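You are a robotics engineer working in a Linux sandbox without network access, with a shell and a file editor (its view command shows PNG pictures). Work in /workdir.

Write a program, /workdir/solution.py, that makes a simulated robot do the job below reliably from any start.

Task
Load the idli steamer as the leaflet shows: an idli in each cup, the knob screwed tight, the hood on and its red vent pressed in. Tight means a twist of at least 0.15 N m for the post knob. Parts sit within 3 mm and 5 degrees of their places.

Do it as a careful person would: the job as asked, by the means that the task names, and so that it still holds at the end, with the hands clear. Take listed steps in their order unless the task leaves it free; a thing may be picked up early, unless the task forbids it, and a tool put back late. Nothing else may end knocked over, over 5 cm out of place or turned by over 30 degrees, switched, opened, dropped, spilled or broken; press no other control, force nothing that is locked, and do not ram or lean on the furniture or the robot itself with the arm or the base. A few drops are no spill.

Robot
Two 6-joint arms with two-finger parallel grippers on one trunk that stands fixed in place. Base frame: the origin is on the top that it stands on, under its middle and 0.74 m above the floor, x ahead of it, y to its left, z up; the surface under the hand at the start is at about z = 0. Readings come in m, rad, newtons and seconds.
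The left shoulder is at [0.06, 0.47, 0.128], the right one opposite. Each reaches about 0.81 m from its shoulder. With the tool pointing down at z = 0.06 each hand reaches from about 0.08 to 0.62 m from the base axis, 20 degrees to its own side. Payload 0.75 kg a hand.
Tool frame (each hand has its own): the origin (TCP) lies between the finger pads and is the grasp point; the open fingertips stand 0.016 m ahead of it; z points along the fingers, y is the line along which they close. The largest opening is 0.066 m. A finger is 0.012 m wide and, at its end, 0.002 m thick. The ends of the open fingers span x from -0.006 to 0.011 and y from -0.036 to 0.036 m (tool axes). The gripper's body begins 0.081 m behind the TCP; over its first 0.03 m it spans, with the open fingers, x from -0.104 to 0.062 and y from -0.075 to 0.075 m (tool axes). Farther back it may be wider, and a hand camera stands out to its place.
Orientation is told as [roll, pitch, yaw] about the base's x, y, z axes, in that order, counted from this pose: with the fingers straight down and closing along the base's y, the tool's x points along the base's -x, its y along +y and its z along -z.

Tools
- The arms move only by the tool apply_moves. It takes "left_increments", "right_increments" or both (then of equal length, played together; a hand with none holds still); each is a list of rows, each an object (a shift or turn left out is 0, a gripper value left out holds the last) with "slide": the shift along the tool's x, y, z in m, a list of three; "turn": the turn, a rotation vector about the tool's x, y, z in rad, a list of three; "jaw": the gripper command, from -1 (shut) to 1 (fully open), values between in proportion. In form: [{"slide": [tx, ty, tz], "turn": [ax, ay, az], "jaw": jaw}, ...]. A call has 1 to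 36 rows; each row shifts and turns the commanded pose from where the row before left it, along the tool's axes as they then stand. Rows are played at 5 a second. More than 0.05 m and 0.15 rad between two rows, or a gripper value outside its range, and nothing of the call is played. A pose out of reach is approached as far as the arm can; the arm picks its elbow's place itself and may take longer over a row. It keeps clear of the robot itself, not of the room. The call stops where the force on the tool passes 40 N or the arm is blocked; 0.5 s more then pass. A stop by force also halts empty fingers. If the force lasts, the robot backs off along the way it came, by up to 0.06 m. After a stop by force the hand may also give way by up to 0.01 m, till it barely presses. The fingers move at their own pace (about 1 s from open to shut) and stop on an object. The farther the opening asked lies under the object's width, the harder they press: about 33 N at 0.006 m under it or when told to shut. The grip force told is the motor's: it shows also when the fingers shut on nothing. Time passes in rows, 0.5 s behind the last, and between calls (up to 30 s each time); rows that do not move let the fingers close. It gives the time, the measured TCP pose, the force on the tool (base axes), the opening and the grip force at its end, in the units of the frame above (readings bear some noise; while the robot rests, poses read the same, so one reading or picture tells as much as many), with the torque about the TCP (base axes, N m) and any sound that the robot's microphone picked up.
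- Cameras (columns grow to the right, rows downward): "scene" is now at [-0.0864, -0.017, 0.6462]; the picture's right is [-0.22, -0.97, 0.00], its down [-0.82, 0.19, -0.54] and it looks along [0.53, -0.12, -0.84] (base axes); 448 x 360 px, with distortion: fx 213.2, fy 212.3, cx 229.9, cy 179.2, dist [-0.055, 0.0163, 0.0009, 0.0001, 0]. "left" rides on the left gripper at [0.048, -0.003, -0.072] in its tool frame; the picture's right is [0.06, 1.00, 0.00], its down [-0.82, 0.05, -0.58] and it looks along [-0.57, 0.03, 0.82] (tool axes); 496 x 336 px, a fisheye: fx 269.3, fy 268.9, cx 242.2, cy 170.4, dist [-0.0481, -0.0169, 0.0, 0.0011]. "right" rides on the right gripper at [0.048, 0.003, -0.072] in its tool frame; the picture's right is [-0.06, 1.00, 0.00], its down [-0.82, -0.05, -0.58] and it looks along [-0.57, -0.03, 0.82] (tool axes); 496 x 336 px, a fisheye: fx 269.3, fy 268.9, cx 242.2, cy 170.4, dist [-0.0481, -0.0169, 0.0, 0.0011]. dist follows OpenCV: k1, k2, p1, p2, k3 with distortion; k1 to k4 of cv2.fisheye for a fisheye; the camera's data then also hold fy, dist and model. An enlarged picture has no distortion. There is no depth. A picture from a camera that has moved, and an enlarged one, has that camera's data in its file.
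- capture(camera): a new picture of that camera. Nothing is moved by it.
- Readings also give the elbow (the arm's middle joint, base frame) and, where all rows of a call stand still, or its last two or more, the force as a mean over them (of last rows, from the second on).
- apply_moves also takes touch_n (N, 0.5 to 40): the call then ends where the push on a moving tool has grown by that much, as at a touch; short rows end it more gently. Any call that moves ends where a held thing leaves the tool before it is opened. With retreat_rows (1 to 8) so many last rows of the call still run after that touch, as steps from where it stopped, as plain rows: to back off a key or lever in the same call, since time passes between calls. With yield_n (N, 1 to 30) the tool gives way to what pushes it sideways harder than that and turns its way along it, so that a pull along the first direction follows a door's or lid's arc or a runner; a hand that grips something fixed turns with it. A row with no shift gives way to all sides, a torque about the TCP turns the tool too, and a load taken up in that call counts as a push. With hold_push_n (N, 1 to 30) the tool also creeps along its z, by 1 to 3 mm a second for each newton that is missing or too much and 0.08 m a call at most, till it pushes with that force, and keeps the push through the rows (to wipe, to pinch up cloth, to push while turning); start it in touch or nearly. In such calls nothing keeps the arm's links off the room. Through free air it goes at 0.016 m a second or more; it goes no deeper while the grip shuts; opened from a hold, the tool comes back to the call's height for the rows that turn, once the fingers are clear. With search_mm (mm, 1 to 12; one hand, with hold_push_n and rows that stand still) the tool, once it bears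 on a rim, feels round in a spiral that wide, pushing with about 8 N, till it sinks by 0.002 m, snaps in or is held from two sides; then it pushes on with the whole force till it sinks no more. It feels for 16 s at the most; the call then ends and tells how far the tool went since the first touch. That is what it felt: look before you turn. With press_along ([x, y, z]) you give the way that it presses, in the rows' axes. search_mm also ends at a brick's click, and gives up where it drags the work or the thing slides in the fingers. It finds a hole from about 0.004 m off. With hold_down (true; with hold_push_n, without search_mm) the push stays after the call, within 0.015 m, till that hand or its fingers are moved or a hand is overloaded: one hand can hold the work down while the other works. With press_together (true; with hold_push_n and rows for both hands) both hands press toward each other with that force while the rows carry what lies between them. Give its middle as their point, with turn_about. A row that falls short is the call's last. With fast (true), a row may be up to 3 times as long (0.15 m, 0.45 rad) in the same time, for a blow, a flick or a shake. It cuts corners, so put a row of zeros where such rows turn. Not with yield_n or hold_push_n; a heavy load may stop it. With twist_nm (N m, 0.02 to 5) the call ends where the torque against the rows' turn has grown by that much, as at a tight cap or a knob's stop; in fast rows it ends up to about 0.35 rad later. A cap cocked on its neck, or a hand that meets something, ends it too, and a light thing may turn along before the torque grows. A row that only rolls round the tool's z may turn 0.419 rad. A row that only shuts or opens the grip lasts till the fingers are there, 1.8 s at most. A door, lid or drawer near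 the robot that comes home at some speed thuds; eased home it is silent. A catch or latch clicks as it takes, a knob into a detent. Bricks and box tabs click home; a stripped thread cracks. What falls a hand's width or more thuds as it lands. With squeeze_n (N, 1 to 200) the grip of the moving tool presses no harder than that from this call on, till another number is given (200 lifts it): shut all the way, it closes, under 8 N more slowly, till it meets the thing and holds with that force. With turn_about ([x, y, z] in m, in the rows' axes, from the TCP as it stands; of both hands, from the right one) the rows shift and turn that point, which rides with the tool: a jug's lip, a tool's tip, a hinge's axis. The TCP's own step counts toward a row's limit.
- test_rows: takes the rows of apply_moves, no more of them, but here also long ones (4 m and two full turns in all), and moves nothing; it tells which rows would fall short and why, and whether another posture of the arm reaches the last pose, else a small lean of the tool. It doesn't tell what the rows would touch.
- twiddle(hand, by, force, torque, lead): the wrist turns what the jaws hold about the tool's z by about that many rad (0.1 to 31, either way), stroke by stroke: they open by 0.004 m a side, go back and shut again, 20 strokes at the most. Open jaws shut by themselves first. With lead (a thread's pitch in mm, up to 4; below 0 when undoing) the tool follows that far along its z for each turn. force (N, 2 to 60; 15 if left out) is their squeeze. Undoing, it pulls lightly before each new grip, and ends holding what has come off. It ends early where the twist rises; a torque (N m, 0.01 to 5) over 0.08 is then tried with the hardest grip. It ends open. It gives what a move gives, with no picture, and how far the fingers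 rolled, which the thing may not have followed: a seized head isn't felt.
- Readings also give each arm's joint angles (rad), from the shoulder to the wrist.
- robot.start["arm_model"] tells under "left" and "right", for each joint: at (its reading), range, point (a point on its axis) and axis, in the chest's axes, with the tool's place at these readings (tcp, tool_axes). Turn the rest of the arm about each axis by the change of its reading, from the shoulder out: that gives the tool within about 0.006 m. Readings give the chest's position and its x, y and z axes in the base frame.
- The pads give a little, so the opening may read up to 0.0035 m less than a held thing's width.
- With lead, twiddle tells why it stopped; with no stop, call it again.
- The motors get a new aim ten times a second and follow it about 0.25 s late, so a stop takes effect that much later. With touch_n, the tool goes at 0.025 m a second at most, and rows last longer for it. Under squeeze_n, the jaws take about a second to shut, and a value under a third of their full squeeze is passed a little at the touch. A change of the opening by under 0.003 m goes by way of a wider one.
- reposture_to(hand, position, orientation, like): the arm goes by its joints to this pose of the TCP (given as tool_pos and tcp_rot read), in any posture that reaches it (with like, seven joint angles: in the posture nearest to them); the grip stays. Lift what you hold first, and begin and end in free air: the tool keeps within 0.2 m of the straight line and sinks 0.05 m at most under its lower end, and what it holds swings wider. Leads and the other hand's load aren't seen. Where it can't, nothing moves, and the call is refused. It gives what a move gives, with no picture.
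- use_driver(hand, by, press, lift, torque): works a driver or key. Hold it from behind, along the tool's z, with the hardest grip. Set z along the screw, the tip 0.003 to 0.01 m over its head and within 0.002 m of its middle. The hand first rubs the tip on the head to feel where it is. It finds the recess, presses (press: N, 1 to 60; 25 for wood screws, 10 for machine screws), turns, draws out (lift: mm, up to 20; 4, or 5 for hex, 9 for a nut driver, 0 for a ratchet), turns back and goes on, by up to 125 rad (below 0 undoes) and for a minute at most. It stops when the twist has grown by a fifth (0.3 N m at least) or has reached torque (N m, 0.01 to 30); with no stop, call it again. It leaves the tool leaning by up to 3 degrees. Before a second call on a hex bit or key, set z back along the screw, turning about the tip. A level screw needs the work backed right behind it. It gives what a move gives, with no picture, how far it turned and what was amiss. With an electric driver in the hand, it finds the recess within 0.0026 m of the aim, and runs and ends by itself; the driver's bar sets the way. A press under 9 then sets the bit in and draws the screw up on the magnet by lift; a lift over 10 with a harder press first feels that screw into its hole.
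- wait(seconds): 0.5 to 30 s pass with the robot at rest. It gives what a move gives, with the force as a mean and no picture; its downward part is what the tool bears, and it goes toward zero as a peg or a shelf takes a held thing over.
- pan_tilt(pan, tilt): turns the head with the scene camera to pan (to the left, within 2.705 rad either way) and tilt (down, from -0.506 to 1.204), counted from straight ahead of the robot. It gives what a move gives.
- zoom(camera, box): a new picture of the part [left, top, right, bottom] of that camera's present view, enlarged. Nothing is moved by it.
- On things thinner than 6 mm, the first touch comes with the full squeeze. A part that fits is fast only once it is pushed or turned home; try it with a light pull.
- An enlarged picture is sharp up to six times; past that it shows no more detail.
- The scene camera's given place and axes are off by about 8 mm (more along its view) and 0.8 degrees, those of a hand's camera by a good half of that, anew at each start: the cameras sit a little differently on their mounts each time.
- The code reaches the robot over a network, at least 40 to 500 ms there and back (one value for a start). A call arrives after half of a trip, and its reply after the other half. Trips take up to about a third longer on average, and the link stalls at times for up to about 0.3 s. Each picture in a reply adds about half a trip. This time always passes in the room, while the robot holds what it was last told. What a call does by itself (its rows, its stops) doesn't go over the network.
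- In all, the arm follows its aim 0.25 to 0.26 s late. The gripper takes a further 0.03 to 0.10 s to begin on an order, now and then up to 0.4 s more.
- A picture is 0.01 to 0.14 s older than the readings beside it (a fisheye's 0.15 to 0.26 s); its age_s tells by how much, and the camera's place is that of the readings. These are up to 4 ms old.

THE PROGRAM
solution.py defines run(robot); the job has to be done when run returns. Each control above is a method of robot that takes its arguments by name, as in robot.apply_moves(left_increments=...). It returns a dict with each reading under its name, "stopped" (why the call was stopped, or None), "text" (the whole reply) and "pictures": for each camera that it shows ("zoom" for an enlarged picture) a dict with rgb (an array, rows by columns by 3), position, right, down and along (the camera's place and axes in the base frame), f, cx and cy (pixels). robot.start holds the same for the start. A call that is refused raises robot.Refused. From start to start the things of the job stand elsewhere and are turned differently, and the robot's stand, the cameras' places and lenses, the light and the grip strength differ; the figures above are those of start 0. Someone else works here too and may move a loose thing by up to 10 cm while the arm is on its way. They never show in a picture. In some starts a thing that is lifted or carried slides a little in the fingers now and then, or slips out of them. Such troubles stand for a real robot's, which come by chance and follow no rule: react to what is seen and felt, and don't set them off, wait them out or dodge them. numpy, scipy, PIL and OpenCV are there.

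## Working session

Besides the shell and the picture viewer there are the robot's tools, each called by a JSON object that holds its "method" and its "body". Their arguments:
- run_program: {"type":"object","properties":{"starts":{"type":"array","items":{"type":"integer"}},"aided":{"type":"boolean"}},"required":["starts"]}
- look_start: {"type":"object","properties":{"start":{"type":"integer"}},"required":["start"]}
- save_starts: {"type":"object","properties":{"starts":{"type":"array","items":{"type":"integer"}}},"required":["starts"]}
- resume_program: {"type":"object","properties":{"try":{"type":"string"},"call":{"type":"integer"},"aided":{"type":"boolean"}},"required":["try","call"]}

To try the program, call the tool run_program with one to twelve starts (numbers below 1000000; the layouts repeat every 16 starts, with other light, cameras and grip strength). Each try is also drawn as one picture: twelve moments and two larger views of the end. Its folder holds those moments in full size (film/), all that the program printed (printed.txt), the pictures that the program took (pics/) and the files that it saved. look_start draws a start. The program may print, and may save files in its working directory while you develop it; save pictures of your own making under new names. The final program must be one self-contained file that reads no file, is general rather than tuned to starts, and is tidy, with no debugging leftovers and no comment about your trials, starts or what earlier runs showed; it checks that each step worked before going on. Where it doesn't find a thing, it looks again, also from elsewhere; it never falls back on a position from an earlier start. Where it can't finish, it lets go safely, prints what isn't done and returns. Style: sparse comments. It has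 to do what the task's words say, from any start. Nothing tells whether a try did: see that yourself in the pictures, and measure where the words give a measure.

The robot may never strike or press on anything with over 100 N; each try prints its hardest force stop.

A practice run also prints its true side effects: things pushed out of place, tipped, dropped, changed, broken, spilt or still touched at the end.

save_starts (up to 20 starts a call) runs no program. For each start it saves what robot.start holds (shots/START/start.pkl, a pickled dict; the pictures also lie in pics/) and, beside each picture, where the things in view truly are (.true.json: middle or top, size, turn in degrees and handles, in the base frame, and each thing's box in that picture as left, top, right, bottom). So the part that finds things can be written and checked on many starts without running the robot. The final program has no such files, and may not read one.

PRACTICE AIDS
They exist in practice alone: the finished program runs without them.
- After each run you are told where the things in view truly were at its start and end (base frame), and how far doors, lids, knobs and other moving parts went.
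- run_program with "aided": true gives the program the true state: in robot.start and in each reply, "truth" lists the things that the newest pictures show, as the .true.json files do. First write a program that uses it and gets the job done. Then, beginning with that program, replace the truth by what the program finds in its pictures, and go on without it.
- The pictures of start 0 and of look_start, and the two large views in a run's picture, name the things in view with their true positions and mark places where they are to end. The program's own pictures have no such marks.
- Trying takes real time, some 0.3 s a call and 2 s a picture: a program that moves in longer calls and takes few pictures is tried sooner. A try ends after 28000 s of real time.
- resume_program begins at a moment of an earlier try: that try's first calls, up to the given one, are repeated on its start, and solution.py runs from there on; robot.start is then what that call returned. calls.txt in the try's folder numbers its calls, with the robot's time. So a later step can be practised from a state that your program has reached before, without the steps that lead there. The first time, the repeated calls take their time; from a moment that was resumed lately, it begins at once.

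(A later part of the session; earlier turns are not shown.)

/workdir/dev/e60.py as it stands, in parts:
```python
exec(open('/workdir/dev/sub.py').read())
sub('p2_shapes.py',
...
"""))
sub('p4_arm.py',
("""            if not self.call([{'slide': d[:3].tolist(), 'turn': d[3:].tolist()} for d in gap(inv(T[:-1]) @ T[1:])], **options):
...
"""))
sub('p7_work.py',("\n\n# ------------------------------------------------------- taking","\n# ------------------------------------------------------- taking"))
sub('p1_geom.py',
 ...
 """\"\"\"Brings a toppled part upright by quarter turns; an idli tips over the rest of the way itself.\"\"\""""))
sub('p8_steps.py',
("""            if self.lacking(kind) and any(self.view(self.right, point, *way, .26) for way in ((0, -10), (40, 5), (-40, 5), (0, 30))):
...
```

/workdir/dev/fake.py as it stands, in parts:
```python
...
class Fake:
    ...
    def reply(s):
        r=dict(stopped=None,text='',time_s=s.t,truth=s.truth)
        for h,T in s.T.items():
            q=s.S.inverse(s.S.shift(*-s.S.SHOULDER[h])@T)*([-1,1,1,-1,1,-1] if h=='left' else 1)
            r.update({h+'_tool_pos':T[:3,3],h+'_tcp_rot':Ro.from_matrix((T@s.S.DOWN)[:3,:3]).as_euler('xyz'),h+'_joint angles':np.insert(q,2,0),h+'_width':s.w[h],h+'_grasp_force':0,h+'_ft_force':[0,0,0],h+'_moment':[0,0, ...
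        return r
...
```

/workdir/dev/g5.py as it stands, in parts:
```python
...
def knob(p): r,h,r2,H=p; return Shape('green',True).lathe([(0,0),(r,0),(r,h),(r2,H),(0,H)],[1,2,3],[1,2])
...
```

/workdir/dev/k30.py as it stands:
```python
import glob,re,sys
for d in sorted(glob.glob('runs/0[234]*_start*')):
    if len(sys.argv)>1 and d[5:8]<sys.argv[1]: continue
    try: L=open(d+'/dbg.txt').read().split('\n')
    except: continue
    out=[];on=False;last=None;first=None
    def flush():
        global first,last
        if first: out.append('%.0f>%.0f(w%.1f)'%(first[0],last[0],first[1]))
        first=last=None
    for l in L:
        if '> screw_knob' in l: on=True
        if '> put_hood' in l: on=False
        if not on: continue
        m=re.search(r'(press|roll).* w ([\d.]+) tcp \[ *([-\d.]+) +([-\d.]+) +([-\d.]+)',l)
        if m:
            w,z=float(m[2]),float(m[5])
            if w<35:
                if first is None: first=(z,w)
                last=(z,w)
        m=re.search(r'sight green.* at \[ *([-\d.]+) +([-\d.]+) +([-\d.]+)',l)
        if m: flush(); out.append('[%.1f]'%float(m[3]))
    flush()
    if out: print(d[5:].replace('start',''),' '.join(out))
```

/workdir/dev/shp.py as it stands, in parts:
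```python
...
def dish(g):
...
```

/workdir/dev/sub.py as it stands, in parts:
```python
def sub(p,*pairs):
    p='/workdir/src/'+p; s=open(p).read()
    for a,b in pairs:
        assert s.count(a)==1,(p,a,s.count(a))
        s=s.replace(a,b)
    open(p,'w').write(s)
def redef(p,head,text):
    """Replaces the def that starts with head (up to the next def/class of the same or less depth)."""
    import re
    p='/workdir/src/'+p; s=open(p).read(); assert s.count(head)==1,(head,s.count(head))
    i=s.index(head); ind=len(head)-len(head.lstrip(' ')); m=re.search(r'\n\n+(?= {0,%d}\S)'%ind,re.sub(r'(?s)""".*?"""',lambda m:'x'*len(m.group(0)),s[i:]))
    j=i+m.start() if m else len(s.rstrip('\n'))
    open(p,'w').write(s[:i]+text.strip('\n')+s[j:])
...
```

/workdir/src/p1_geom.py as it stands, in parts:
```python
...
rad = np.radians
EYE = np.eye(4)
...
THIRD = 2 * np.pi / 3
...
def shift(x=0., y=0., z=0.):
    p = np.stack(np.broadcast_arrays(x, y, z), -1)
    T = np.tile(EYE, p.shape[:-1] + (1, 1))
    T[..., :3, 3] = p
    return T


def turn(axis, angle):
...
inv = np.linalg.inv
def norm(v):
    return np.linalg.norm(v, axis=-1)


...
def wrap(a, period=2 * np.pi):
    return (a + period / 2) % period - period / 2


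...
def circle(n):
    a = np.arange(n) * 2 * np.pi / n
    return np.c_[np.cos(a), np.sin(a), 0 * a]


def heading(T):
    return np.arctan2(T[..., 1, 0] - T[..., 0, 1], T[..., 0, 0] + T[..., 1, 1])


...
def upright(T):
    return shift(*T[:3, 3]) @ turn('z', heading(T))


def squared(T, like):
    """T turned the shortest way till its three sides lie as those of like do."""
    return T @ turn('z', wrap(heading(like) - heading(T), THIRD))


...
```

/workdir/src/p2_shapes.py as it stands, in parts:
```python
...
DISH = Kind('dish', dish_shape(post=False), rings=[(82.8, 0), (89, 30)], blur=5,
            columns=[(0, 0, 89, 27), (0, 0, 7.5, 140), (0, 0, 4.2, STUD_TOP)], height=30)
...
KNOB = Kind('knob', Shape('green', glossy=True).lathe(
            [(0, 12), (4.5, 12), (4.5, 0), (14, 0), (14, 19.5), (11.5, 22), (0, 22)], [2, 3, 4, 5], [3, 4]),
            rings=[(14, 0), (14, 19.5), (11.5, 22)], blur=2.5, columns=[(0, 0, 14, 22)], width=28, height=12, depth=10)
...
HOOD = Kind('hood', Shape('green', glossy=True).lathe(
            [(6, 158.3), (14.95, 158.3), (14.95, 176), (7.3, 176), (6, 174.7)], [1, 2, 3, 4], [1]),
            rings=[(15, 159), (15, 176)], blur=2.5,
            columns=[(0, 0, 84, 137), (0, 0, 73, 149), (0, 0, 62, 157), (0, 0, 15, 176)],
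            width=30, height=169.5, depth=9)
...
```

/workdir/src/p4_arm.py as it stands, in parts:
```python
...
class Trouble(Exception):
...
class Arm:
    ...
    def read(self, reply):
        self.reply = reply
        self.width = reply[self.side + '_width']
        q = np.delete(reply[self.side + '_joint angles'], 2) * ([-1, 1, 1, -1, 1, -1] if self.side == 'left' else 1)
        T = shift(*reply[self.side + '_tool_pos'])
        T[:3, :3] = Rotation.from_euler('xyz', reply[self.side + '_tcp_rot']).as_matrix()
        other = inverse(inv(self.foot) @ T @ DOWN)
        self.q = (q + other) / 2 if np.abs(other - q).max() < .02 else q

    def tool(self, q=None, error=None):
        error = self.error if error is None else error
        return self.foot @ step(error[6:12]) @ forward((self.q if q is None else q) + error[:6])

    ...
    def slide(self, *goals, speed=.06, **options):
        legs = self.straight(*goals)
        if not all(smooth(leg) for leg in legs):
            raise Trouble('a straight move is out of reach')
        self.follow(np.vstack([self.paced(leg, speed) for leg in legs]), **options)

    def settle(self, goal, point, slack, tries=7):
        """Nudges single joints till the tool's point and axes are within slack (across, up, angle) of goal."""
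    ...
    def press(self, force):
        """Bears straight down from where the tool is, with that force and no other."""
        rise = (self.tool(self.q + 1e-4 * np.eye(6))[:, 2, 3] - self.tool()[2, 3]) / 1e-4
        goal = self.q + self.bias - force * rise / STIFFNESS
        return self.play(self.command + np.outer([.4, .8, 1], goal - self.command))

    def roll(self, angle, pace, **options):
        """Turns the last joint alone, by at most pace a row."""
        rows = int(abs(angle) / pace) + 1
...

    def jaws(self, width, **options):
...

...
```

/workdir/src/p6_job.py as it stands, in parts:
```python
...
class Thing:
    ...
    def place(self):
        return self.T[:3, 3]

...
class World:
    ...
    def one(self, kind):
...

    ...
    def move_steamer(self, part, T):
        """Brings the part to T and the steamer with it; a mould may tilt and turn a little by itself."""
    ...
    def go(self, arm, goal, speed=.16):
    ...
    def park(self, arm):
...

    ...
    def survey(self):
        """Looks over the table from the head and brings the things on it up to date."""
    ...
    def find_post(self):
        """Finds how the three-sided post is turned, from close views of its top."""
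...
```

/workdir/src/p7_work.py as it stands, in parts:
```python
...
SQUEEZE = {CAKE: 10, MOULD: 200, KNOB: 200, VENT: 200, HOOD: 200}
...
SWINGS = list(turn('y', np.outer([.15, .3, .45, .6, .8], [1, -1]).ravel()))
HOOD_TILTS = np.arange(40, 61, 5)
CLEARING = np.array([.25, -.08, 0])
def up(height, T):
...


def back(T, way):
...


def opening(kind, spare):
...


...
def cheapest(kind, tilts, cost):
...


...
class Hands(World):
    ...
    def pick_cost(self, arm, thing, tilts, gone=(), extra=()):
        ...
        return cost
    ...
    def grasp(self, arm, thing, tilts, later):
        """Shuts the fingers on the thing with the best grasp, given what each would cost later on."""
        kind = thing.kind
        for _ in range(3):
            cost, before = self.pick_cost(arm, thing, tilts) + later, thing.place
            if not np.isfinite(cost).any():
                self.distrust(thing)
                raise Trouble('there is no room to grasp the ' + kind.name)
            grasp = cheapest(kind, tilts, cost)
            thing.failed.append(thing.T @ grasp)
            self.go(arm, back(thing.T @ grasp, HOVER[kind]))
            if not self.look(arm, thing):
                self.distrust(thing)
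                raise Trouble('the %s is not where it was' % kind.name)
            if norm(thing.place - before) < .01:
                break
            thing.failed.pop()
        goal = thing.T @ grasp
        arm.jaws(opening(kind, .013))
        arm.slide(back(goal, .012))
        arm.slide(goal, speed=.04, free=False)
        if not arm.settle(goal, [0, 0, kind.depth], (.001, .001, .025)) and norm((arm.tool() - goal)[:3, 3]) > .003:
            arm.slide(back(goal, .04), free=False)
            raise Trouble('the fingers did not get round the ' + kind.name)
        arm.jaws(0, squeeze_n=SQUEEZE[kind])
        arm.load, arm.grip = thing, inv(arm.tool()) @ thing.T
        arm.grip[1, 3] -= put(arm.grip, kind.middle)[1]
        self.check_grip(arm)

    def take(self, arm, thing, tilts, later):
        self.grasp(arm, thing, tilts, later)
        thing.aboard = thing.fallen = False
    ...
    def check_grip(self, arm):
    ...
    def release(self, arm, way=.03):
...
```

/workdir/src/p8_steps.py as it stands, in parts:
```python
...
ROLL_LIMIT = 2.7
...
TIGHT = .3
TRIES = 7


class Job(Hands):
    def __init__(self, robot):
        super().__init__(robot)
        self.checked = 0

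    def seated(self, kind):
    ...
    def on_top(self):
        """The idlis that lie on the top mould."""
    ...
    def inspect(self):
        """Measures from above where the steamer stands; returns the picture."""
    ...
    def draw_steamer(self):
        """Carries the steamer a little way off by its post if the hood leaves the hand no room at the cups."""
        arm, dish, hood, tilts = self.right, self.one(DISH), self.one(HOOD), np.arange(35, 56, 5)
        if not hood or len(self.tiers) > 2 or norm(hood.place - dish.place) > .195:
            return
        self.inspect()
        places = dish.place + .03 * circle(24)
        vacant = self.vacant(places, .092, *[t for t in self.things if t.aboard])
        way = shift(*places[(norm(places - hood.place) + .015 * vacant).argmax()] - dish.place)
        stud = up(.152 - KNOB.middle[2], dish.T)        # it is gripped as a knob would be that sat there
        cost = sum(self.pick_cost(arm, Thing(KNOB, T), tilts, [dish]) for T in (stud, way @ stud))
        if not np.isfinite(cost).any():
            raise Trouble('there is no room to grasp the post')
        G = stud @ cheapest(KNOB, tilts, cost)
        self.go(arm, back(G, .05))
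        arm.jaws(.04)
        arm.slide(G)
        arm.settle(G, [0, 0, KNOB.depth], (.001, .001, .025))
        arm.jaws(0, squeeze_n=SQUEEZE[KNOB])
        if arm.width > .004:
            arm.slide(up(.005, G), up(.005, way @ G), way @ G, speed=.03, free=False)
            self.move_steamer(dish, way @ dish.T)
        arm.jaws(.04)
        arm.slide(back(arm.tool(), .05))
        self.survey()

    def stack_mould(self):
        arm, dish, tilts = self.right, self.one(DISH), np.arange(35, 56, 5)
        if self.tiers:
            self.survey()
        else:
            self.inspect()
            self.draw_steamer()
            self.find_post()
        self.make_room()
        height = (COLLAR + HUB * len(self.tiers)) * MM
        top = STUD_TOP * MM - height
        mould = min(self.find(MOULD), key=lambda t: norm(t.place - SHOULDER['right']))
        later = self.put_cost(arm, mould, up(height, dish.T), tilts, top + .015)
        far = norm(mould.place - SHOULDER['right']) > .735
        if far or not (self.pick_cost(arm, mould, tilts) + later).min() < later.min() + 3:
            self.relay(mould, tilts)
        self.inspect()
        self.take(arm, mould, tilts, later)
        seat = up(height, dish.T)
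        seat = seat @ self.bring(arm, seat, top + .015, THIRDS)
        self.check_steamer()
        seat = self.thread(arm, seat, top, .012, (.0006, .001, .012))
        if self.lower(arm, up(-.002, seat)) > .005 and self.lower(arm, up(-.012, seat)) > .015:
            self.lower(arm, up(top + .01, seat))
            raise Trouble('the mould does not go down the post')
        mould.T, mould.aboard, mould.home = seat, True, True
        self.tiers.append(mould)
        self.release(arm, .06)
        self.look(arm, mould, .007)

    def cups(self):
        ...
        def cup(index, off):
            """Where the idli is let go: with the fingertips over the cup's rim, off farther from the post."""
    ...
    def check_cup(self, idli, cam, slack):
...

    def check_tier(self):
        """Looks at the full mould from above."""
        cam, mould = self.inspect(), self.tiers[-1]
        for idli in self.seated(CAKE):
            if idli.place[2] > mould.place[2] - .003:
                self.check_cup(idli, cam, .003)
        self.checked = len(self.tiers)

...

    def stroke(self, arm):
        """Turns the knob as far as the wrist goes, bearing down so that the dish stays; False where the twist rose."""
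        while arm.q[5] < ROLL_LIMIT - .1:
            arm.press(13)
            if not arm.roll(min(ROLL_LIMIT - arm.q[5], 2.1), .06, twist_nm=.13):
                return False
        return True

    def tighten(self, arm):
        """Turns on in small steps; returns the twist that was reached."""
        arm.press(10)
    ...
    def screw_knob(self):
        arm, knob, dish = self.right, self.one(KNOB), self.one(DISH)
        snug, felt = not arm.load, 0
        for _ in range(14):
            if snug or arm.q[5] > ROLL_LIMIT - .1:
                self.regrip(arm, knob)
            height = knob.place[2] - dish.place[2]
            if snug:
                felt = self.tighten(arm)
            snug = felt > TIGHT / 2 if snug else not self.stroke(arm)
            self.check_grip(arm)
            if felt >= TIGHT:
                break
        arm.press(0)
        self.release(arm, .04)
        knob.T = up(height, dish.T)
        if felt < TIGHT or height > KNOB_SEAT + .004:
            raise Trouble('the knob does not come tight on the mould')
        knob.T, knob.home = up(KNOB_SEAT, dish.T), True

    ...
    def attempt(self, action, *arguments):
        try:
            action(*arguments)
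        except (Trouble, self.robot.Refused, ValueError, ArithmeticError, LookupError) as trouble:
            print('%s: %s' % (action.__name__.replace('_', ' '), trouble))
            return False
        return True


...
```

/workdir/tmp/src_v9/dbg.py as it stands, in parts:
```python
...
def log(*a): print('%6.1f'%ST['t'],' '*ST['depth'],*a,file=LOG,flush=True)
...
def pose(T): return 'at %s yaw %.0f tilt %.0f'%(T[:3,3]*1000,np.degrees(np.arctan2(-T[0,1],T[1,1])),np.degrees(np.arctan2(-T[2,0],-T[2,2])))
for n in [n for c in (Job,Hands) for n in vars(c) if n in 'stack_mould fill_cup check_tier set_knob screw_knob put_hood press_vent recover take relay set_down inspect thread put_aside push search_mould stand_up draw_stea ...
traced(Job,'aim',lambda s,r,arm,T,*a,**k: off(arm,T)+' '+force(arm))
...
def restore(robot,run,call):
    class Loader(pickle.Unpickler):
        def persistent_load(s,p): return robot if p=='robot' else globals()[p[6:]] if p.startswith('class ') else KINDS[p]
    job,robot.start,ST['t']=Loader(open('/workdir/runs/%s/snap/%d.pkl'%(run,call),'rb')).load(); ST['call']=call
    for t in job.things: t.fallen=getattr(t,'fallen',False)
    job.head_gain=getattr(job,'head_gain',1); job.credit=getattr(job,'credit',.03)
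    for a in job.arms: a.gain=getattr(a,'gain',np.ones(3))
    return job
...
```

```bash
cd /workdir && cp -r src tmp/src_v10 && cat > dev/e61.py <<'E'
exec(open('/workdir/dev/sub.py').read())
sub('p4_arm.py',
("""        self.width = reply[self.side + '_width']
""","""        self.width, self.squeeze = reply[self.side + '_width'], reply[self.side + '_grasp_force']
"""))
sub('p8_steps.py',
("""        self.checked = 0
""","""        self.checked, self.squarings = 0, 0
"""),
("""TRIES = 7
""","""ASKEW = rad(3.5)
TRIES = 7
"""))
redef('p8_steps.py','    def check_tier(','''
    def askew(self):
        return abs(wrap(heading(self.tiers[-1].T) - heading(self.one(DISH).T), THIRD)) > ASKEW

    def square_mould(self):
        """Turns the top mould back by its hub, unless it is the dish that has turned."""
        arm, mould = self.right, self.tiers[-1]
        if len(self.tiers) < 3:
            self.find_post()
        if self.askew():
            self.grasp(arm, mould, HUB_TILTS, 0)
            before, goal = mould.T, squared(mould.T, self.one(DISH).T)
            arm.slide(up(.001, goal) @ inv(arm.grip), speed=.02, free=False)
            arm.settle(goal @ inv(arm.grip), arm.grip[:3, 3], (.0015, .002, .012))
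            self.move_steamer(mould, squared(before, arm.tool() @ arm.grip))
            self.release(arm, .06)

    def check_tier(self):
        """Looks at the full mould from above."""
        cam = self.inspect()
        while self.askew() and self.squarings < 4:
            self.squarings += 1
            self.square_mould()
            cam = self.inspect()
        for idli in self.on_top():
            self.check_cup(idli, cam, .003)
        self.checked = len(self.tiers)
''')
redef('p8_steps.py','    def stroke(','''
    def stroke(self, arm):
        """Turns the knob till the wrist's end, bearing down so that the dish stays; False where the twist rose."""
        level = arm.tool()[2, 3]
        while arm.q[5] < ROLL_LIMIT - .1 and arm.tool()[2, 3] > level - .0035:      # the fingers may slide down
            arm.press(min(13, .42 * arm.squeeze))
            if not arm.roll(min(ROLL_LIMIT - arm.q[5], 1.85), .06, twist_nm=.13):
                return False
        return True
''')
sub('p8_steps.py',
("""        for _ in range(14):
            if snug or arm.q[5] > ROLL_LIMIT - .1:
""","""        for strokes in range(18):
            if strokes or snug:
"""),
("""            self.check_grip(arm)
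            if felt >= TIGHT:
""","""            self.check_grip(arm)
            knob.T[2, 3] = max(knob.T[2, 3], dish.place[2] + height - .002)
            if felt >= TIGHT:
"""),
("""        arm, dish, hood, tilts = self.right, self.one(DISH), self.one(HOOD), np.arange(35, 56, 5)
""","""        arm, dish, hood, tilts = self.right, self.one(DISH), self.one(HOOD), HUB_TILTS
"""),
("""        arm, dish, tilts = self.right, self.one(DISH), np.arange(35, 56, 5)
""","""        arm, dish, tilts = self.right, self.one(DISH), HUB_TILTS
"""),
("""        except (Trouble, self.robot.Refused, ValueError, ArithmeticError, LookupError) as trouble:
""","""        except Exception as trouble:
"""))
sub('p7_work.py',("HOOD_TILTS = np.arange(40, 61, 5)","HUB_TILTS, HOOD_TILTS = np.arange(35, 56, 5), np.arange(40, 61, 5)"))
sub('dbg.py',("stand_up draw_steamer'","stand_up draw_steamer square_mould'"),("['calibrate','survey']","['calibrate','survey','find_post']"),
("job.credit=getattr(job,'credit',.03)","job.credit=getattr(job,'credit',.03); job.squarings=getattr(job,'squarings',0)"),
("for a in job.arms: a.gain=getattr(a,'gain',np.ones(3))","for a in job.arms: a.gain=getattr(a,'gain',np.ones(3)); a.read(a.reply)"))
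E
python3 dev/e61.py && cat dev/x42.py && grep -n -E "snapshot|> (check_tier|set_knob|stack_mould)" runs/042_start242/dbg.txt | grep -B1 -E "check_tier|set_knob" | head -20;  grep -n -E "snapshot|> (check_tier|set_knob|stack_mould)" runs/042_start245/dbg.txt | grep -B1 -E "check_tier" | head -20
```

```text
def DEV(robot):
    CASES={541.9:('035_start222',314),722.6:('035_start222',426),426.5:('035_start223',227),875.9:('035_start223',492),859.9:('035_start226',444),1072.6:('035_start226',559),413.3:('035_start227',253),624.4:('035_start227',406),466.7:('035_start226',226)}
    run,call=CASES[min(CASES,key=lambda t:abs(t-robot.start['time_s']))]; log('CASE',run,call,robot.start['time_s'])
    job=restore(robot,run,int(call)); n=len(job.seated(CAKE))
    any(job.attempt(job.recover) for _ in range(4))
    for k in range(5):
        if job.attempt(job.locate,CAKE): break
        any(job.attempt(job.recover) for _ in range(4))
    for arm in job.arms: job.attempt(job.park,arm)
    robot.capture(camera='scene')
    print('lacking',job.lacking(CAKE),[(x['centre'],x['tilt']) for x in ST['truth'] if x['name']=='idli' and x['tilt']>12])
173: 272.9  snapshot 165
174: 272.9  > check_tier
--
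291: 408.6  snapshot 262
292: 408.6  > check_tier
--
391: 570.2  snapshot 371
392: 570.2  > check_tier
401: 577.1  snapshot 373
402: 577.1  > set_knob
--
449: 695.5  snapshot 437
450: 695.5  > set_knob
--
513: 804.5  snapshot 514
514: 804.5  > set_knob
110: 244.9  snapshot 147
111: 244.9  > check_tier
--
243: 429.4  snapshot 276
244: 429.4  > check_tier
--
358: 593.5  snapshot 381
359: 593.5  > check_tier
```

```bash
cd /workdir && cat > dev/e62.py <<'E'
exec(open('/workdir/dev/sub.py').read())
sub('p8_steps.py',
("""            before, goal = mould.T, squared(mould.T, self.one(DISH).T)
""","""            goal = squared(mould.T, self.one(DISH).T)
"""),
("squared(before, arm.tool() @ arm.grip))","squared(mould.T, arm.tool() @ arm.grip))"),
("""        for idli in self.on_top():
            self.check_cup(idli, cam, .003)
""","""        for idli in self.on_top():
            if idli.home:
                idli.T = min(self.cups(), key=lambda cup: norm(cup[:3, 3] - idli.place))
                self.check_cup(idli, cam, .003)
"""))
E
python3 dev/e62.py; cat > dev/x44.py <<'E'

def DEV(robot):
    CASES={577.1:('042_start242',373),244.9:('042_start245',147),429.4:('042_start245',276),593.5:('042_start245',381),408.6:('042_start242',262),272.9:('042_start242',165)}
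    run,call=CASES[min(CASES,key=lambda t:abs(t-robot.start['time_s']))]; log('CASE',run,call,robot.start['time_s'])
    job=restore(robot,run,int(call))
    if call==373:
        job.attempt(job.set_knob); job.attempt(job.screw_knob); job.inspect(); return
    arm,mould=job.right,job.tiers[-1]
    job.inspect(); job.grasp(arm,mould,HUB_TILTS,0)
    goal=mould.T@turn('z',rad(6 if call%2 else -6))
    arm.slide(up(.001,goal)@inv(arm.grip),speed=.02,free=False); arm.settle(goal@inv(arm.grip),arm.grip[:3,3],(.0015,.002,.012))
    job.release(arm,.06)
    job.attempt(job.check_tier); job.park(arm); job.inspect()
E
./build.sh dev/x44.py
```

```text
  2145  13366 110255 solution.py
```

{"method": "resume_program", "body": {"try": "042_start245", "call": 147, "aided": true}}

```text
start 245: the program ran to its end; ended at 327 s after 38 calls; force stops 0; side effects: none; picture: runs/043_start245/film.png
truly, at the start (base frame, m): steamer dish middle [0.375, -0.16, 0.079], turned -90.0 degrees; idli mould middle [0.279, 0.01, 0.021], turned -90.0 degrees; idli middle [0.245, -0.327, 0.015], turned -89.0 degrees; idli middle [0.219, -0.496, 0.016], turned -56.0 degrees; idli middle [0.099, -0.174, 0.011], turned -145.0 degrees; idli mould middle [0.3, 0.167, 0.021], turned -55.0 degrees; idli middle [0.398, -0.335, 0.015], turned -149.0 degrees; idli middle [0.167, -0.294, 0.013], turned -114.0 degrees; idli middle [0.316, -0.453, 0.015], turned -84.0 degrees; idli mould middle [0.467, 0.193, 0.021], turned -97.0 degrees; idli middle [0.509, -0.406, 0.011], turned 97.0 degrees; idli middle [0.408, -0.472, 0.015], turned -101.0 degrees; idli middle [0.511, -0.536, 0.011], turned -57.0 degrees; steamer hood middle [0.51, 0.0, 0.088], turned -90.0 degrees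; post knob middle [0.23, -0.152, 0.011], turned -37.0 degrees; steam vent middle [0.522, -0.194, 0.012], turned -12.0 degrees
truly, at the end (base frame, m): steamer dish middle [0.376, -0.159, 0.079], turned -89.0 degrees; idli mould middle [0.37, -0.159, 0.041], turned -90.0 degrees; idli middle [0.399, -0.199, 0.034], turned -132.0 degrees; idli middle [0.219, -0.496, 0.016], turned -56.0 degrees; idli middle [0.099, -0.174, 0.011], turned -145.0 degrees; idli mould middle [0.3, 0.167, 0.021], turned -55.0 degrees; idli middle [0.398, -0.335, 0.015], turned -149.0 degrees; idli middle [0.167, -0.294, 0.013], turned -114.0 degrees; idli middle [0.316, -0.453, 0.015], turned -84.0 degrees; idli mould middle [0.467, 0.193, 0.021], turned -97.0 degrees; idli middle [0.327, -0.158, 0.035], turned 140.0 degrees; idli middle [0.408, -0.472, 0.015], turned -101.0 degrees; idli middle [0.398, -0.122, 0.034], turned -151.0 degrees; steamer hood middle [0.51, 0.0, 0.088], turned -90.0 degrees; post knob middle [0.23, -0.152, 0.011], turned -37.0 degrees; steam vent middle [0.522, -0.194, 0.012], turned -12.0 degrees
check tier: an idli does not sit in its cup
```

{"method": "resume_program", "body": {"try": "042_start242", "call": 373, "aided": true}}

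```text
start 242: the program ran to its end; ended at 888 s after 168 calls; force stops 0; side effects: none; picture: runs/044_start242/film.png
truly, at the start (base frame, m): steamer dish middle [0.322, -0.121, 0.079], turned -91.0 degrees; idli mould middle [0.229, 0.06, 0.021], turned -90.0 degrees; idli middle [0.185, -0.292, 0.015], turned 106.0 degrees; idli middle [0.467, -0.184, 0.011], turned -126.0 degrees; idli middle [0.301, -0.485, 0.016], turned 91.0 degrees; idli mould middle [0.25, 0.217, 0.021], turned -55.0 degrees; idli middle [0.284, -0.303, 0.015], turned -89.0 degrees; idli middle [0.029, -0.265, 0.011], turned -153.0 degrees; idli middle [0.35, -0.277, 0.015], turned -177.0 degrees; idli mould middle [0.415, 0.227, 0.021], turned -110.0 degrees; idli middle [0.443, -0.446, 0.013], turned -73.0 degrees; idli middle [0.321, -0.383, 0.015], turned 66.0 degrees; idli middle [0.46, -0.361, 0.011], turned -77.0 degrees; steamer hood middle [0.46, 0.05, 0.088], turned -90.0 degrees; post knob middle [0.086, -0.162, 0.011], turned -101.0 degrees; steam vent middle [0.455, -0.098, 0.012], turned -118.0 degrees
truly, at the end (base frame, m): steamer dish middle [0.32, -0.129, 0.079], turned -94.0 degrees; idli mould middle [0.314, -0.129, 0.041], turned -95.0 degrees; idli middle [0.337, -0.168, 0.076], turned 42.0 degrees; idli middle [0.276, -0.124, 0.118], turned 127.0 degrees; idli mould middle [0.314, -0.129, 0.083], turned -95.0 degrees; idli middle [0.276, -0.126, 0.076], turned -93.0 degrees; idli middle [0.345, -0.093, 0.118], turned -1.0 degrees; idli middle [0.343, -0.094, 0.076], turned -115.0 degrees; idli mould middle [0.314, -0.128, 0.125], turned -95.0 degrees; idli middle [0.276, -0.125, 0.034], turned -6.0 degrees; idli middle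 [0.337, -0.168, 0.118], turned 127.0 degrees; idli middle [0.339, -0.168, 0.034], turned -35.0 degrees; steamer hood middle [0.46, 0.05, 0.088], turned -90.0 degrees; post knob middle [0.32, -0.129, 0.157], turned -147.0 degrees; steam vent middle [0.207, -0.05, 0.012], turned -88.0 degrees; peg block middle [0.182, -0.16, 0.008], turned -90.0 degrees
```

```bash
cd /workdir; cut -c1-200 runs/043_start245/dbg.txt | head -50; python3 dev/k30.py 044; grep -E " roll " runs/044_start242/dbg.txt | tail -8 | cut -c1-100
```

```text
   0.0  CASE 042_start245 147 245.0
 244.9  > inspect
 247.6   go right at [ 371.3 -161.   199.6] yaw 45 tilt -5 off [-1.9  2.1  2.5]
 247.6   f001_sight orange share 0.85/0.85 n 254 at [ 374.2 -158.1   20.1] moved [-0.2 -0.1  0.1] lean 0.1 turned 0.1
 247.6   f002_sight green share 0.89/0.89 n 224 at [ 374.8 -157.7   -0.6] moved [ 0.6  0.4 -0.9] lean 0.1 turned 0.0
 247.6    steamer [ 374.8 -157.7   -0.6] yaw 29.0 top askew [1.1] true [([0.376, -0.159, 0.079], -89.0)] [(-1.0, 0)]
 252.5  go right at [ 302.9 -177.3  102.4] yaw 15 tilt 55 off [ 2.8 -2.4 -0.1]
 252.5  f003_sight orange share 0.89/0.89 n 114 at [ 373.4 -157.5   20.1] moved [-1.5  0.1  0.8] lean 0.4 turned 0.5
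 267.5  snapshot 159
 267.5  > check_tier
 267.5   > inspect
 272.6    go right at [ 370.3 -160.5  199.6] yaw 45 tilt -5 off [-1.   1.7  2.5]
 272.6    f004_sight orange share 0.78/0.78 n 220 at [ 375.5 -157.2   20.3] moved [2.2 0.3 0.2] lean 0.3 turned 5.7
 272.6    f005_sight orange share 0.78/0.78 n 220 at [ 375.5 -157.2   20.3] moved [ 1.  -3.5  0.2] lean 0.3 turned 5.7
 272.6    f006_sight green share 0.82/0.82 n 207 at [ 375.7 -156.9   -0.4] moved [ 0.3  0.5 -0.9] lean 0.2 turned -0.0
 272.6     steamer [ 375.6 -157.    -0.4] yaw 29.0 top askew [7.2] true [([0.375, -0.16, 0.079], -89.0)] [(5.0, 0)]
 272.6   > square_mould
 272.6    > find_post
 274.2     go right at [ 380.9 -151.8  188.4] yaw 45 tilt 5 off [ 0.2  0.3 -4.4]
 278.8     go right at [ 368.9 -157.6  188.5] yaw 5 tilt 20 off [ 0.2 -1.3  0.4]
 283.8     go right at [ 358.  -174.4  182.9] yaw 45 tilt 40 off [-1.4 -0.2  0.6]
 288.7     go right at [ 375.  -163.7  188.5] yaw 85 tilt 20 off [ 0.5 -0.4  2. ]
 294.3     go right at [ 357.1 -165.6  184.9] yaw 25 tilt 35 off [-0.6 -1.9 -1.7]
 301.5    go right at [ 402.5 -226.6  102.3] yaw 111 tilt 55 off [ 3.8 -1.2  0.7]
 301.5    f007_sight orange share 0.79/0.79 n 110 at [ 375.2 -157.8   19. ] moved [-0.4 -1.1 -0.4] lean 0.4 turned 0.0
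 301.5    f008_sight orange share 0.27/0.23 n 125 at [ 366.5 -167.1   19.8] moved [-7.4  6.6  0.4] lean 0.9 turned 2.9
 314.2   > inspect
 319.0    go right at [ 371.6 -161.2  199.6] yaw 45 tilt -5 off [-1.6  0.2  0.8]
 319.0    f009_sight orange share 0.68/0.68 n 232 at [ 374.6 -156.3   20. ] moved [-0.3  1.7  1. ] lean 0.2 turned -0.4
 319.0    f010_sight orange share 0.68/0.68 n 232 at [ 374.6 -156.3   20. ] moved [ 1.3 -1.8  1. ] lean 0.2 turned -0.4
 319.0    f011_sight green share 0.84/0.84 n 202 at [ 374.8 -155.9   -0.7] moved [-0.2  0.4 -0.9] lean 0.1 turned -0.0
 319.0     steamer [ 374.8 -156.    -0.7] yaw 30.8 top askew [-0.3] true [([0.376, -0.159, 0.079], -89.0)] [(-1.0, 0)]
 319.0   f012_sight white share 1.00/1.00 n 89 at [ 398.1 -195.6   22.6] moved [ 1.9 -2.8  1. ] lean 1.6 turned 0.0
 319.0   f013_sight white share 1.00/1.00 n 79 at [ 325.5 -154.9   23. ] moved [-6.   1.4  1.4] lean 2.0 turned -0.0
 319.0   !! TROUBLE an idli does not sit in its cup
 323.4  go right at [ 300. -470.  300.] yaw -0 tilt -0 off [-1.1  1.7  2.3]
 323.4  > inspect
 327.2   go right at [ 371.2 -159.1  199.6] yaw 45 tilt -5 off [-0.2 -0.5 -0.6]
 327.2   f014_sight orange share 0.77/0.77 n 222 at [ 375.4 -156.8   19.7] moved [ 1.  -0.9  0.6] lean 0.3 turned -0.1
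 327.2   f015_sight orange share 0.77/0.77 n 222 at [ 375.4 -156.8   19.7] moved [-0.2 -2.   0.6] lean 0.3 turned -0.1
 327.2   f016_sight green share 0.84/0.84 n 207 at [ 375.6 -156.5   -1. ] moved [-0.1  0.5 -0.9] lean 0.2 turned -0.0
 327.2    steamer [ 375.5 -156.5   -1. ] yaw 30.8 top askew [-0.4] true [([0.376, -0.159, 0.079], -89.0)] [(-1.0, 0)]
 327.2  TRUTH [([0.376, -0.159, 0.079], -89.0), ([0.37, -0.159, 0.041], -90.0), ([0.3, 0.167, 0.021], -55.0), ([0.467, 0.193, 0.021], -97.0), ([0.399, -0.199, 0.034], -132.0, 1), ([0.219, -0.496, 0.01
 327.2  end; real 195 s
044_242 174>174(w27.0) [153.3] 176>175(w27.6) [152.2] 175>173(w27.3) [151.0] 177>175(w27.7) [149.9] 172>170(w27.2) [148.6] 172>170(w28.0) [147.8] 171>169(w27.3) [146.7] 170>169(w27.5) [146.1] 169>166(w27.8) [145.8] 170>168(w27.8) [0.0]
 872.9   roll q6 -2.38 Mz 0.08 F [1.5 0.8 8. ] w 27.3 tcp [ 317.3 -129.   168.1] [([0.32, -0.129, 0.
 873.6   roll q6 -2.36 Mz 0.07 F [-0.3  0.3  5.5] w 27.2 tcp [ 317.2 -129.   168.1] [([0.32, -0.129,
 874.4   roll q6 -2.33 Mz 0.12 F [-1.6 -1.7  3.2] w 27.2 tcp [ 316.7 -128.9  168.1] [([0.32, -0.129,
 875.1   roll q6 -2.31 Mz 0.19 F [1.8 1.4 8.5] w 27.3 tcp [ 316.9 -128.7  168. ] [([0.32, -0.129, 0.
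 876.0   roll q6 -2.28 Mz 0.27 F [1.1 1.5 6.4] w 27.1 tcp [ 316.8 -128.8  167.7] [([0.32, -0.129, 0.
 876.7   roll q6 -2.25 Mz 0.30 F [0.3 0.1 3.6] w 26.8 tcp [ 316.7 -128.8  167.7] [([0.32, -0.129, 0.
 877.5   roll q6 -2.23 Mz 0.31 F [-0.8  0.1  2.4] w 26.8 tcp [ 316.7 -128.8  167.8] [([0.32, -0.129,
 878.2   roll q6 -2.20 Mz 0.30 F [-0.1 -0.5  2.7] w 26.8 tcp [ 316.6 -128.8  167.8] [([0.32, -0.129,
```

```bash
cd /workdir && cat > dev/e63.py <<'E'
exec(open('/workdir/dev/sub.py').read())
redef('p8_steps.py','    def draw_steamer(','''
    def nudge(self, part, height, *moves):
        """Grips a part of the steamer at that height, as it would a knob, takes it through the moves and lets go."""
        arm, spot = self.right, up(height - KNOB.middle[2], upright(part.T))
        cost = sum(self.pick_cost(arm, Thing(KNOB, T), HUB_TILTS, [part]) for T in (spot, moves[-1] @ spot))
        if not np.isfinite(cost).any():
            raise Trouble('there is no room to grasp the ' + part.kind.name)
        goal = spot @ cheapest(KNOB, HUB_TILTS, cost)
        self.go(arm, back(goal, .05))
        arm.jaws(opening(KNOB, .013))
        arm.slide(goal)
        arm.settle(goal, [0, 0, KNOB.depth], (.001, .001, .025))
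        arm.jaws(0, squeeze_n=SQUEEZE[KNOB])
        if arm.width > .004:
            arm.slide(*moves @ arm.tool(), speed=.03, free=False)
            self.move_steamer(part, moves[-1] @ part.T)
        arm.jaws(opening(KNOB, .013))
        arm.slide(back(arm.tool(), .05))

    def draw_steamer(self):
        """Carries the steamer a little way off by its post if the hood leaves the hand no room at the cups."""
        dish, hood = self.one(DISH), self.one(HOOD)
        if not hood or len(self.tiers) > 2 or norm(hood.place - dish.place) > .195:
            return
        self.inspect()
        places = dish.place + .03 * circle(24)
        vacant = self.vacant(places, .092, *[t for t in self.things if t.aboard])
        way = shift(*places[(norm(places - hood.place) + .015 * vacant).argmax()] - dish.place)
        self.nudge(dish, .152, up(.005, EYE), up(.005, way), way)
        self.survey()
''')
redef('p8_steps.py','    def square_mould(','''
    def square_mould(self):
        """Turns the top mould back by its hub, unless it is the dish that has turned."""
        mould = self.tiers[-1]
        if len(self.tiers) < 3:
            self.find_post()
        if self.askew():
            self.nudge(mould, .0375, squared(mould.T, self.one(DISH).T) @ inv(mould.T))
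''')
E
python3 dev/e63.py; python3 - <<'E'
s=open('/workdir/dev/x44.py').read()
i=s.index("    job.inspect(); job.grasp"); j=s.index("    job.attempt(job.check_tier)")
s=s[:i]+"    job.inspect(); job.nudge(mould,.0375,mould.T@turn('z',rad(6.5 if call%2 else -6.5))@inv(mould.T))\n"+s[j:]
open('/workdir/dev/x44.py','w').write(s)
E
./build.sh dev/x44.py; python3 -c "
import numpy as np
m=(np.eye(4),np.eye(4)); print((m@np.eye(4)).shape)"
```

```text
  2141  13355 110015 solution.py
(2, 4, 4)
```

{"method": "resume_program", "body": {"try": "042_start245", "call": 147, "aided": true}}

```text
start 245: the program ran to its end; ended at 322 s after 37 calls; force stops 0; side effects: none; picture: runs/045_start245/film.png
truly, at the start (base frame, m): steamer dish middle [0.375, -0.16, 0.079], turned -90.0 degrees; idli mould middle [0.279, 0.01, 0.021], turned -90.0 degrees; idli middle [0.245, -0.327, 0.015], turned -89.0 degrees; idli middle [0.219, -0.496, 0.016], turned -56.0 degrees; idli middle [0.099, -0.174, 0.011], turned -145.0 degrees; idli mould middle [0.3, 0.167, 0.021], turned -55.0 degrees; idli middle [0.398, -0.335, 0.015], turned -149.0 degrees; idli middle [0.167, -0.294, 0.013], turned -114.0 degrees; idli middle [0.316, -0.453, 0.015], turned -84.0 degrees; idli mould middle [0.467, 0.193, 0.021], turned -97.0 degrees; idli middle [0.509, -0.406, 0.011], turned 97.0 degrees; idli middle [0.408, -0.472, 0.015], turned -101.0 degrees; idli middle [0.511, -0.536, 0.011], turned -57.0 degrees; steamer hood middle [0.51, 0.0, 0.088], turned -90.0 degrees; post knob middle [0.23, -0.152, 0.011], turned -37.0 degrees; steam vent middle [0.522, -0.194, 0.012], turned -12.0 degrees
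truly, at the end (base frame, m): steamer dish middle [0.376, -0.159, 0.079], turned -89.0 degrees; idli mould middle [0.371, -0.159, 0.041], turned -90.0 degrees; idli middle [0.399, -0.197, 0.034], turned -132.0 degrees; idli middle [0.219, -0.496, 0.016], turned -56.0 degrees; idli middle [0.099, -0.174, 0.011], turned -145.0 degrees; idli mould middle [0.3, 0.167, 0.021], turned -55.0 degrees; idli middle [0.398, -0.335, 0.015], turned -149.0 degrees; idli middle [0.167, -0.294, 0.013], turned -114.0 degrees; idli middle [0.316, -0.453, 0.015], turned -84.0 degrees; idli mould middle [0.467, 0.193, 0.021], turned -97.0 degrees; idli middle [0.335, -0.159, 0.034], turned 137.0 degrees; idli middle [0.408, -0.472, 0.015], turned -101.0 degrees; idli middle [0.399, -0.122, 0.034], turned -152.0 degrees; steamer hood middle [0.51, 0.0, 0.088], turned -90.0 degrees; post knob middle [0.23, -0.152, 0.011], turned -37.0 degrees; steam vent middle [0.522, -0.194, 0.012], turned -12.0 degrees
```

{"method": "resume_program", "body": {"try": "042_start242", "call": 262, "aided": true}}

```text
start 242: the program ran to its end; ended at 483 s after 37 calls; force stops 0; side effects: none; picture: runs/046_start242/film.png
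truly, at the start (base frame, m): steamer dish middle [0.322, -0.121, 0.079], turned -91.0 degrees; idli mould middle [0.229, 0.06, 0.021], turned -90.0 degrees; idli middle [0.185, -0.292, 0.015], turned 106.0 degrees; idli middle [0.467, -0.184, 0.011], turned -126.0 degrees; idli middle [0.301, -0.485, 0.016], turned 91.0 degrees; idli mould middle [0.25, 0.217, 0.021], turned -55.0 degrees; idli middle [0.284, -0.303, 0.015], turned -89.0 degrees; idli middle [0.029, -0.265, 0.011], turned -153.0 degrees; idli middle [0.35, -0.277, 0.015], turned -177.0 degrees; idli mould middle [0.415, 0.227, 0.021], turned -110.0 degrees; idli middle [0.443, -0.446, 0.013], turned -73.0 degrees; idli middle [0.321, -0.383, 0.015], turned 66.0 degrees; idli middle [0.46, -0.361, 0.011], turned -77.0 degrees; steamer hood middle [0.46, 0.05, 0.088], turned -90.0 degrees; post knob middle [0.086, -0.162, 0.011], turned -101.0 degrees; steam vent middle [0.455, -0.098, 0.012], turned -118.0 degrees
truly, at the end (base frame, m): steamer dish middle [0.322, -0.121, 0.079], turned -92.0 degrees; idli mould middle [0.316, -0.121, 0.041], turned -92.0 degrees; idli middle [0.344, -0.158, 0.076], turned 47.0 degrees; idli middle [0.301, -0.485, 0.016], turned 91.0 degrees; idli mould middle [0.317, -0.121, 0.083], turned -90.0 degrees; idli middle [0.279, -0.121, 0.076], turned -88.0 degrees; idli middle [0.029, -0.265, 0.011], turned -153.0 degrees; idli middle [0.343, -0.084, 0.076], turned -110.0 degrees; idli mould middle [0.415, 0.227, 0.021], turned -110.0 degrees; idli middle [0.278, -0.12, 0.034], turned -2.0 degrees; idli middle [0.321, -0.383, 0.015], turned 66.0 degrees; idli middle [0.344, -0.16, 0.034], turned -32.0 degrees; steamer hood middle [0.46, 0.05, 0.088], turned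 -90.0 degrees; post knob middle [0.086, -0.162, 0.011], turned -101.0 degrees; steam vent middle [0.207, -0.05, 0.012], turned -88.0 degrees; peg block middle [0.182, -0.16, 0.008], turned -90.0 degrees
```

{"method": "resume_program", "body": {"try": "042_start245", "call": 381, "aided": true}}

```text
start 245: the program ran to its end; ended at 602 s after 3 calls; force stops 0; side effects: none; picture: runs/047_start245/film.png
truly, at the start (base frame, m): steamer dish middle [0.375, -0.16, 0.079], turned -90.0 degrees; idli mould middle [0.279, 0.01, 0.021], turned -90.0 degrees; idli middle [0.245, -0.327, 0.015], turned -89.0 degrees; idli middle [0.219, -0.496, 0.016], turned -56.0 degrees; idli middle [0.099, -0.174, 0.011], turned -145.0 degrees; idli mould middle [0.3, 0.167, 0.021], turned -55.0 degrees; idli middle [0.398, -0.335, 0.015], turned -149.0 degrees; idli middle [0.167, -0.294, 0.013], turned -114.0 degrees; idli middle [0.316, -0.453, 0.015], turned -84.0 degrees; idli mould middle [0.467, 0.193, 0.021], turned -97.0 degrees; idli middle [0.509, -0.406, 0.011], turned 97.0 degrees; idli middle [0.408, -0.472, 0.015], turned -101.0 degrees; idli middle [0.511, -0.536, 0.011], turned -57.0 degrees; steamer hood middle [0.51, 0.0, 0.088], turned -90.0 degrees; post knob middle [0.23, -0.152, 0.011], turned -37.0 degrees; steam vent middle [0.522, -0.194, 0.012], turned -12.0 degrees
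truly, at the end (base frame, m): steamer dish middle [0.376, -0.157, 0.079], turned -91.0 degrees; idli mould middle [0.37, -0.157, 0.041], turned -91.0 degrees; idli middle [0.397, -0.195, 0.034], turned -134.0 degrees; idli middle [0.218, -0.495, 0.016], turned -57.0 degrees; idli mould middle [0.37, -0.157, 0.083], turned -91.0 degrees; idli middle [0.396, -0.195, 0.076], turned -98.0 degrees; idli middle [0.166, -0.291, 0.013], turned -115.0 degrees; idli middle [0.398, -0.194, 0.116], turned -97.0 degrees; idli mould middle [0.379, -0.153, 0.126], turned 148.0 degrees; idli middle [0.334, -0.156, 0.034], turned 135.0 degrees; idli middle [0.333, -0.157, 0.076], turned -25.0 degrees; idli middle [0.399, -0.12, 0.034], turned -153.0 degrees; steamer hood middle [0.51, 0.0, 0.088], turned -90.0 degrees; post knob middle [0.23, -0.152, 0.011], turned -37.0 degrees; steam vent middle [0.522, -0.194, 0.012], turned -12.0 degrees; peg block middle [0.232, -0.21, 0.008], turned -90.0 degrees
EXC g
    r=f(**k); ST['t']=r.get('time_s',ST['t'])
           ~~~~~~~~~~~~^^
Refused: row 1 steps farther than a row can; nothing moved
```

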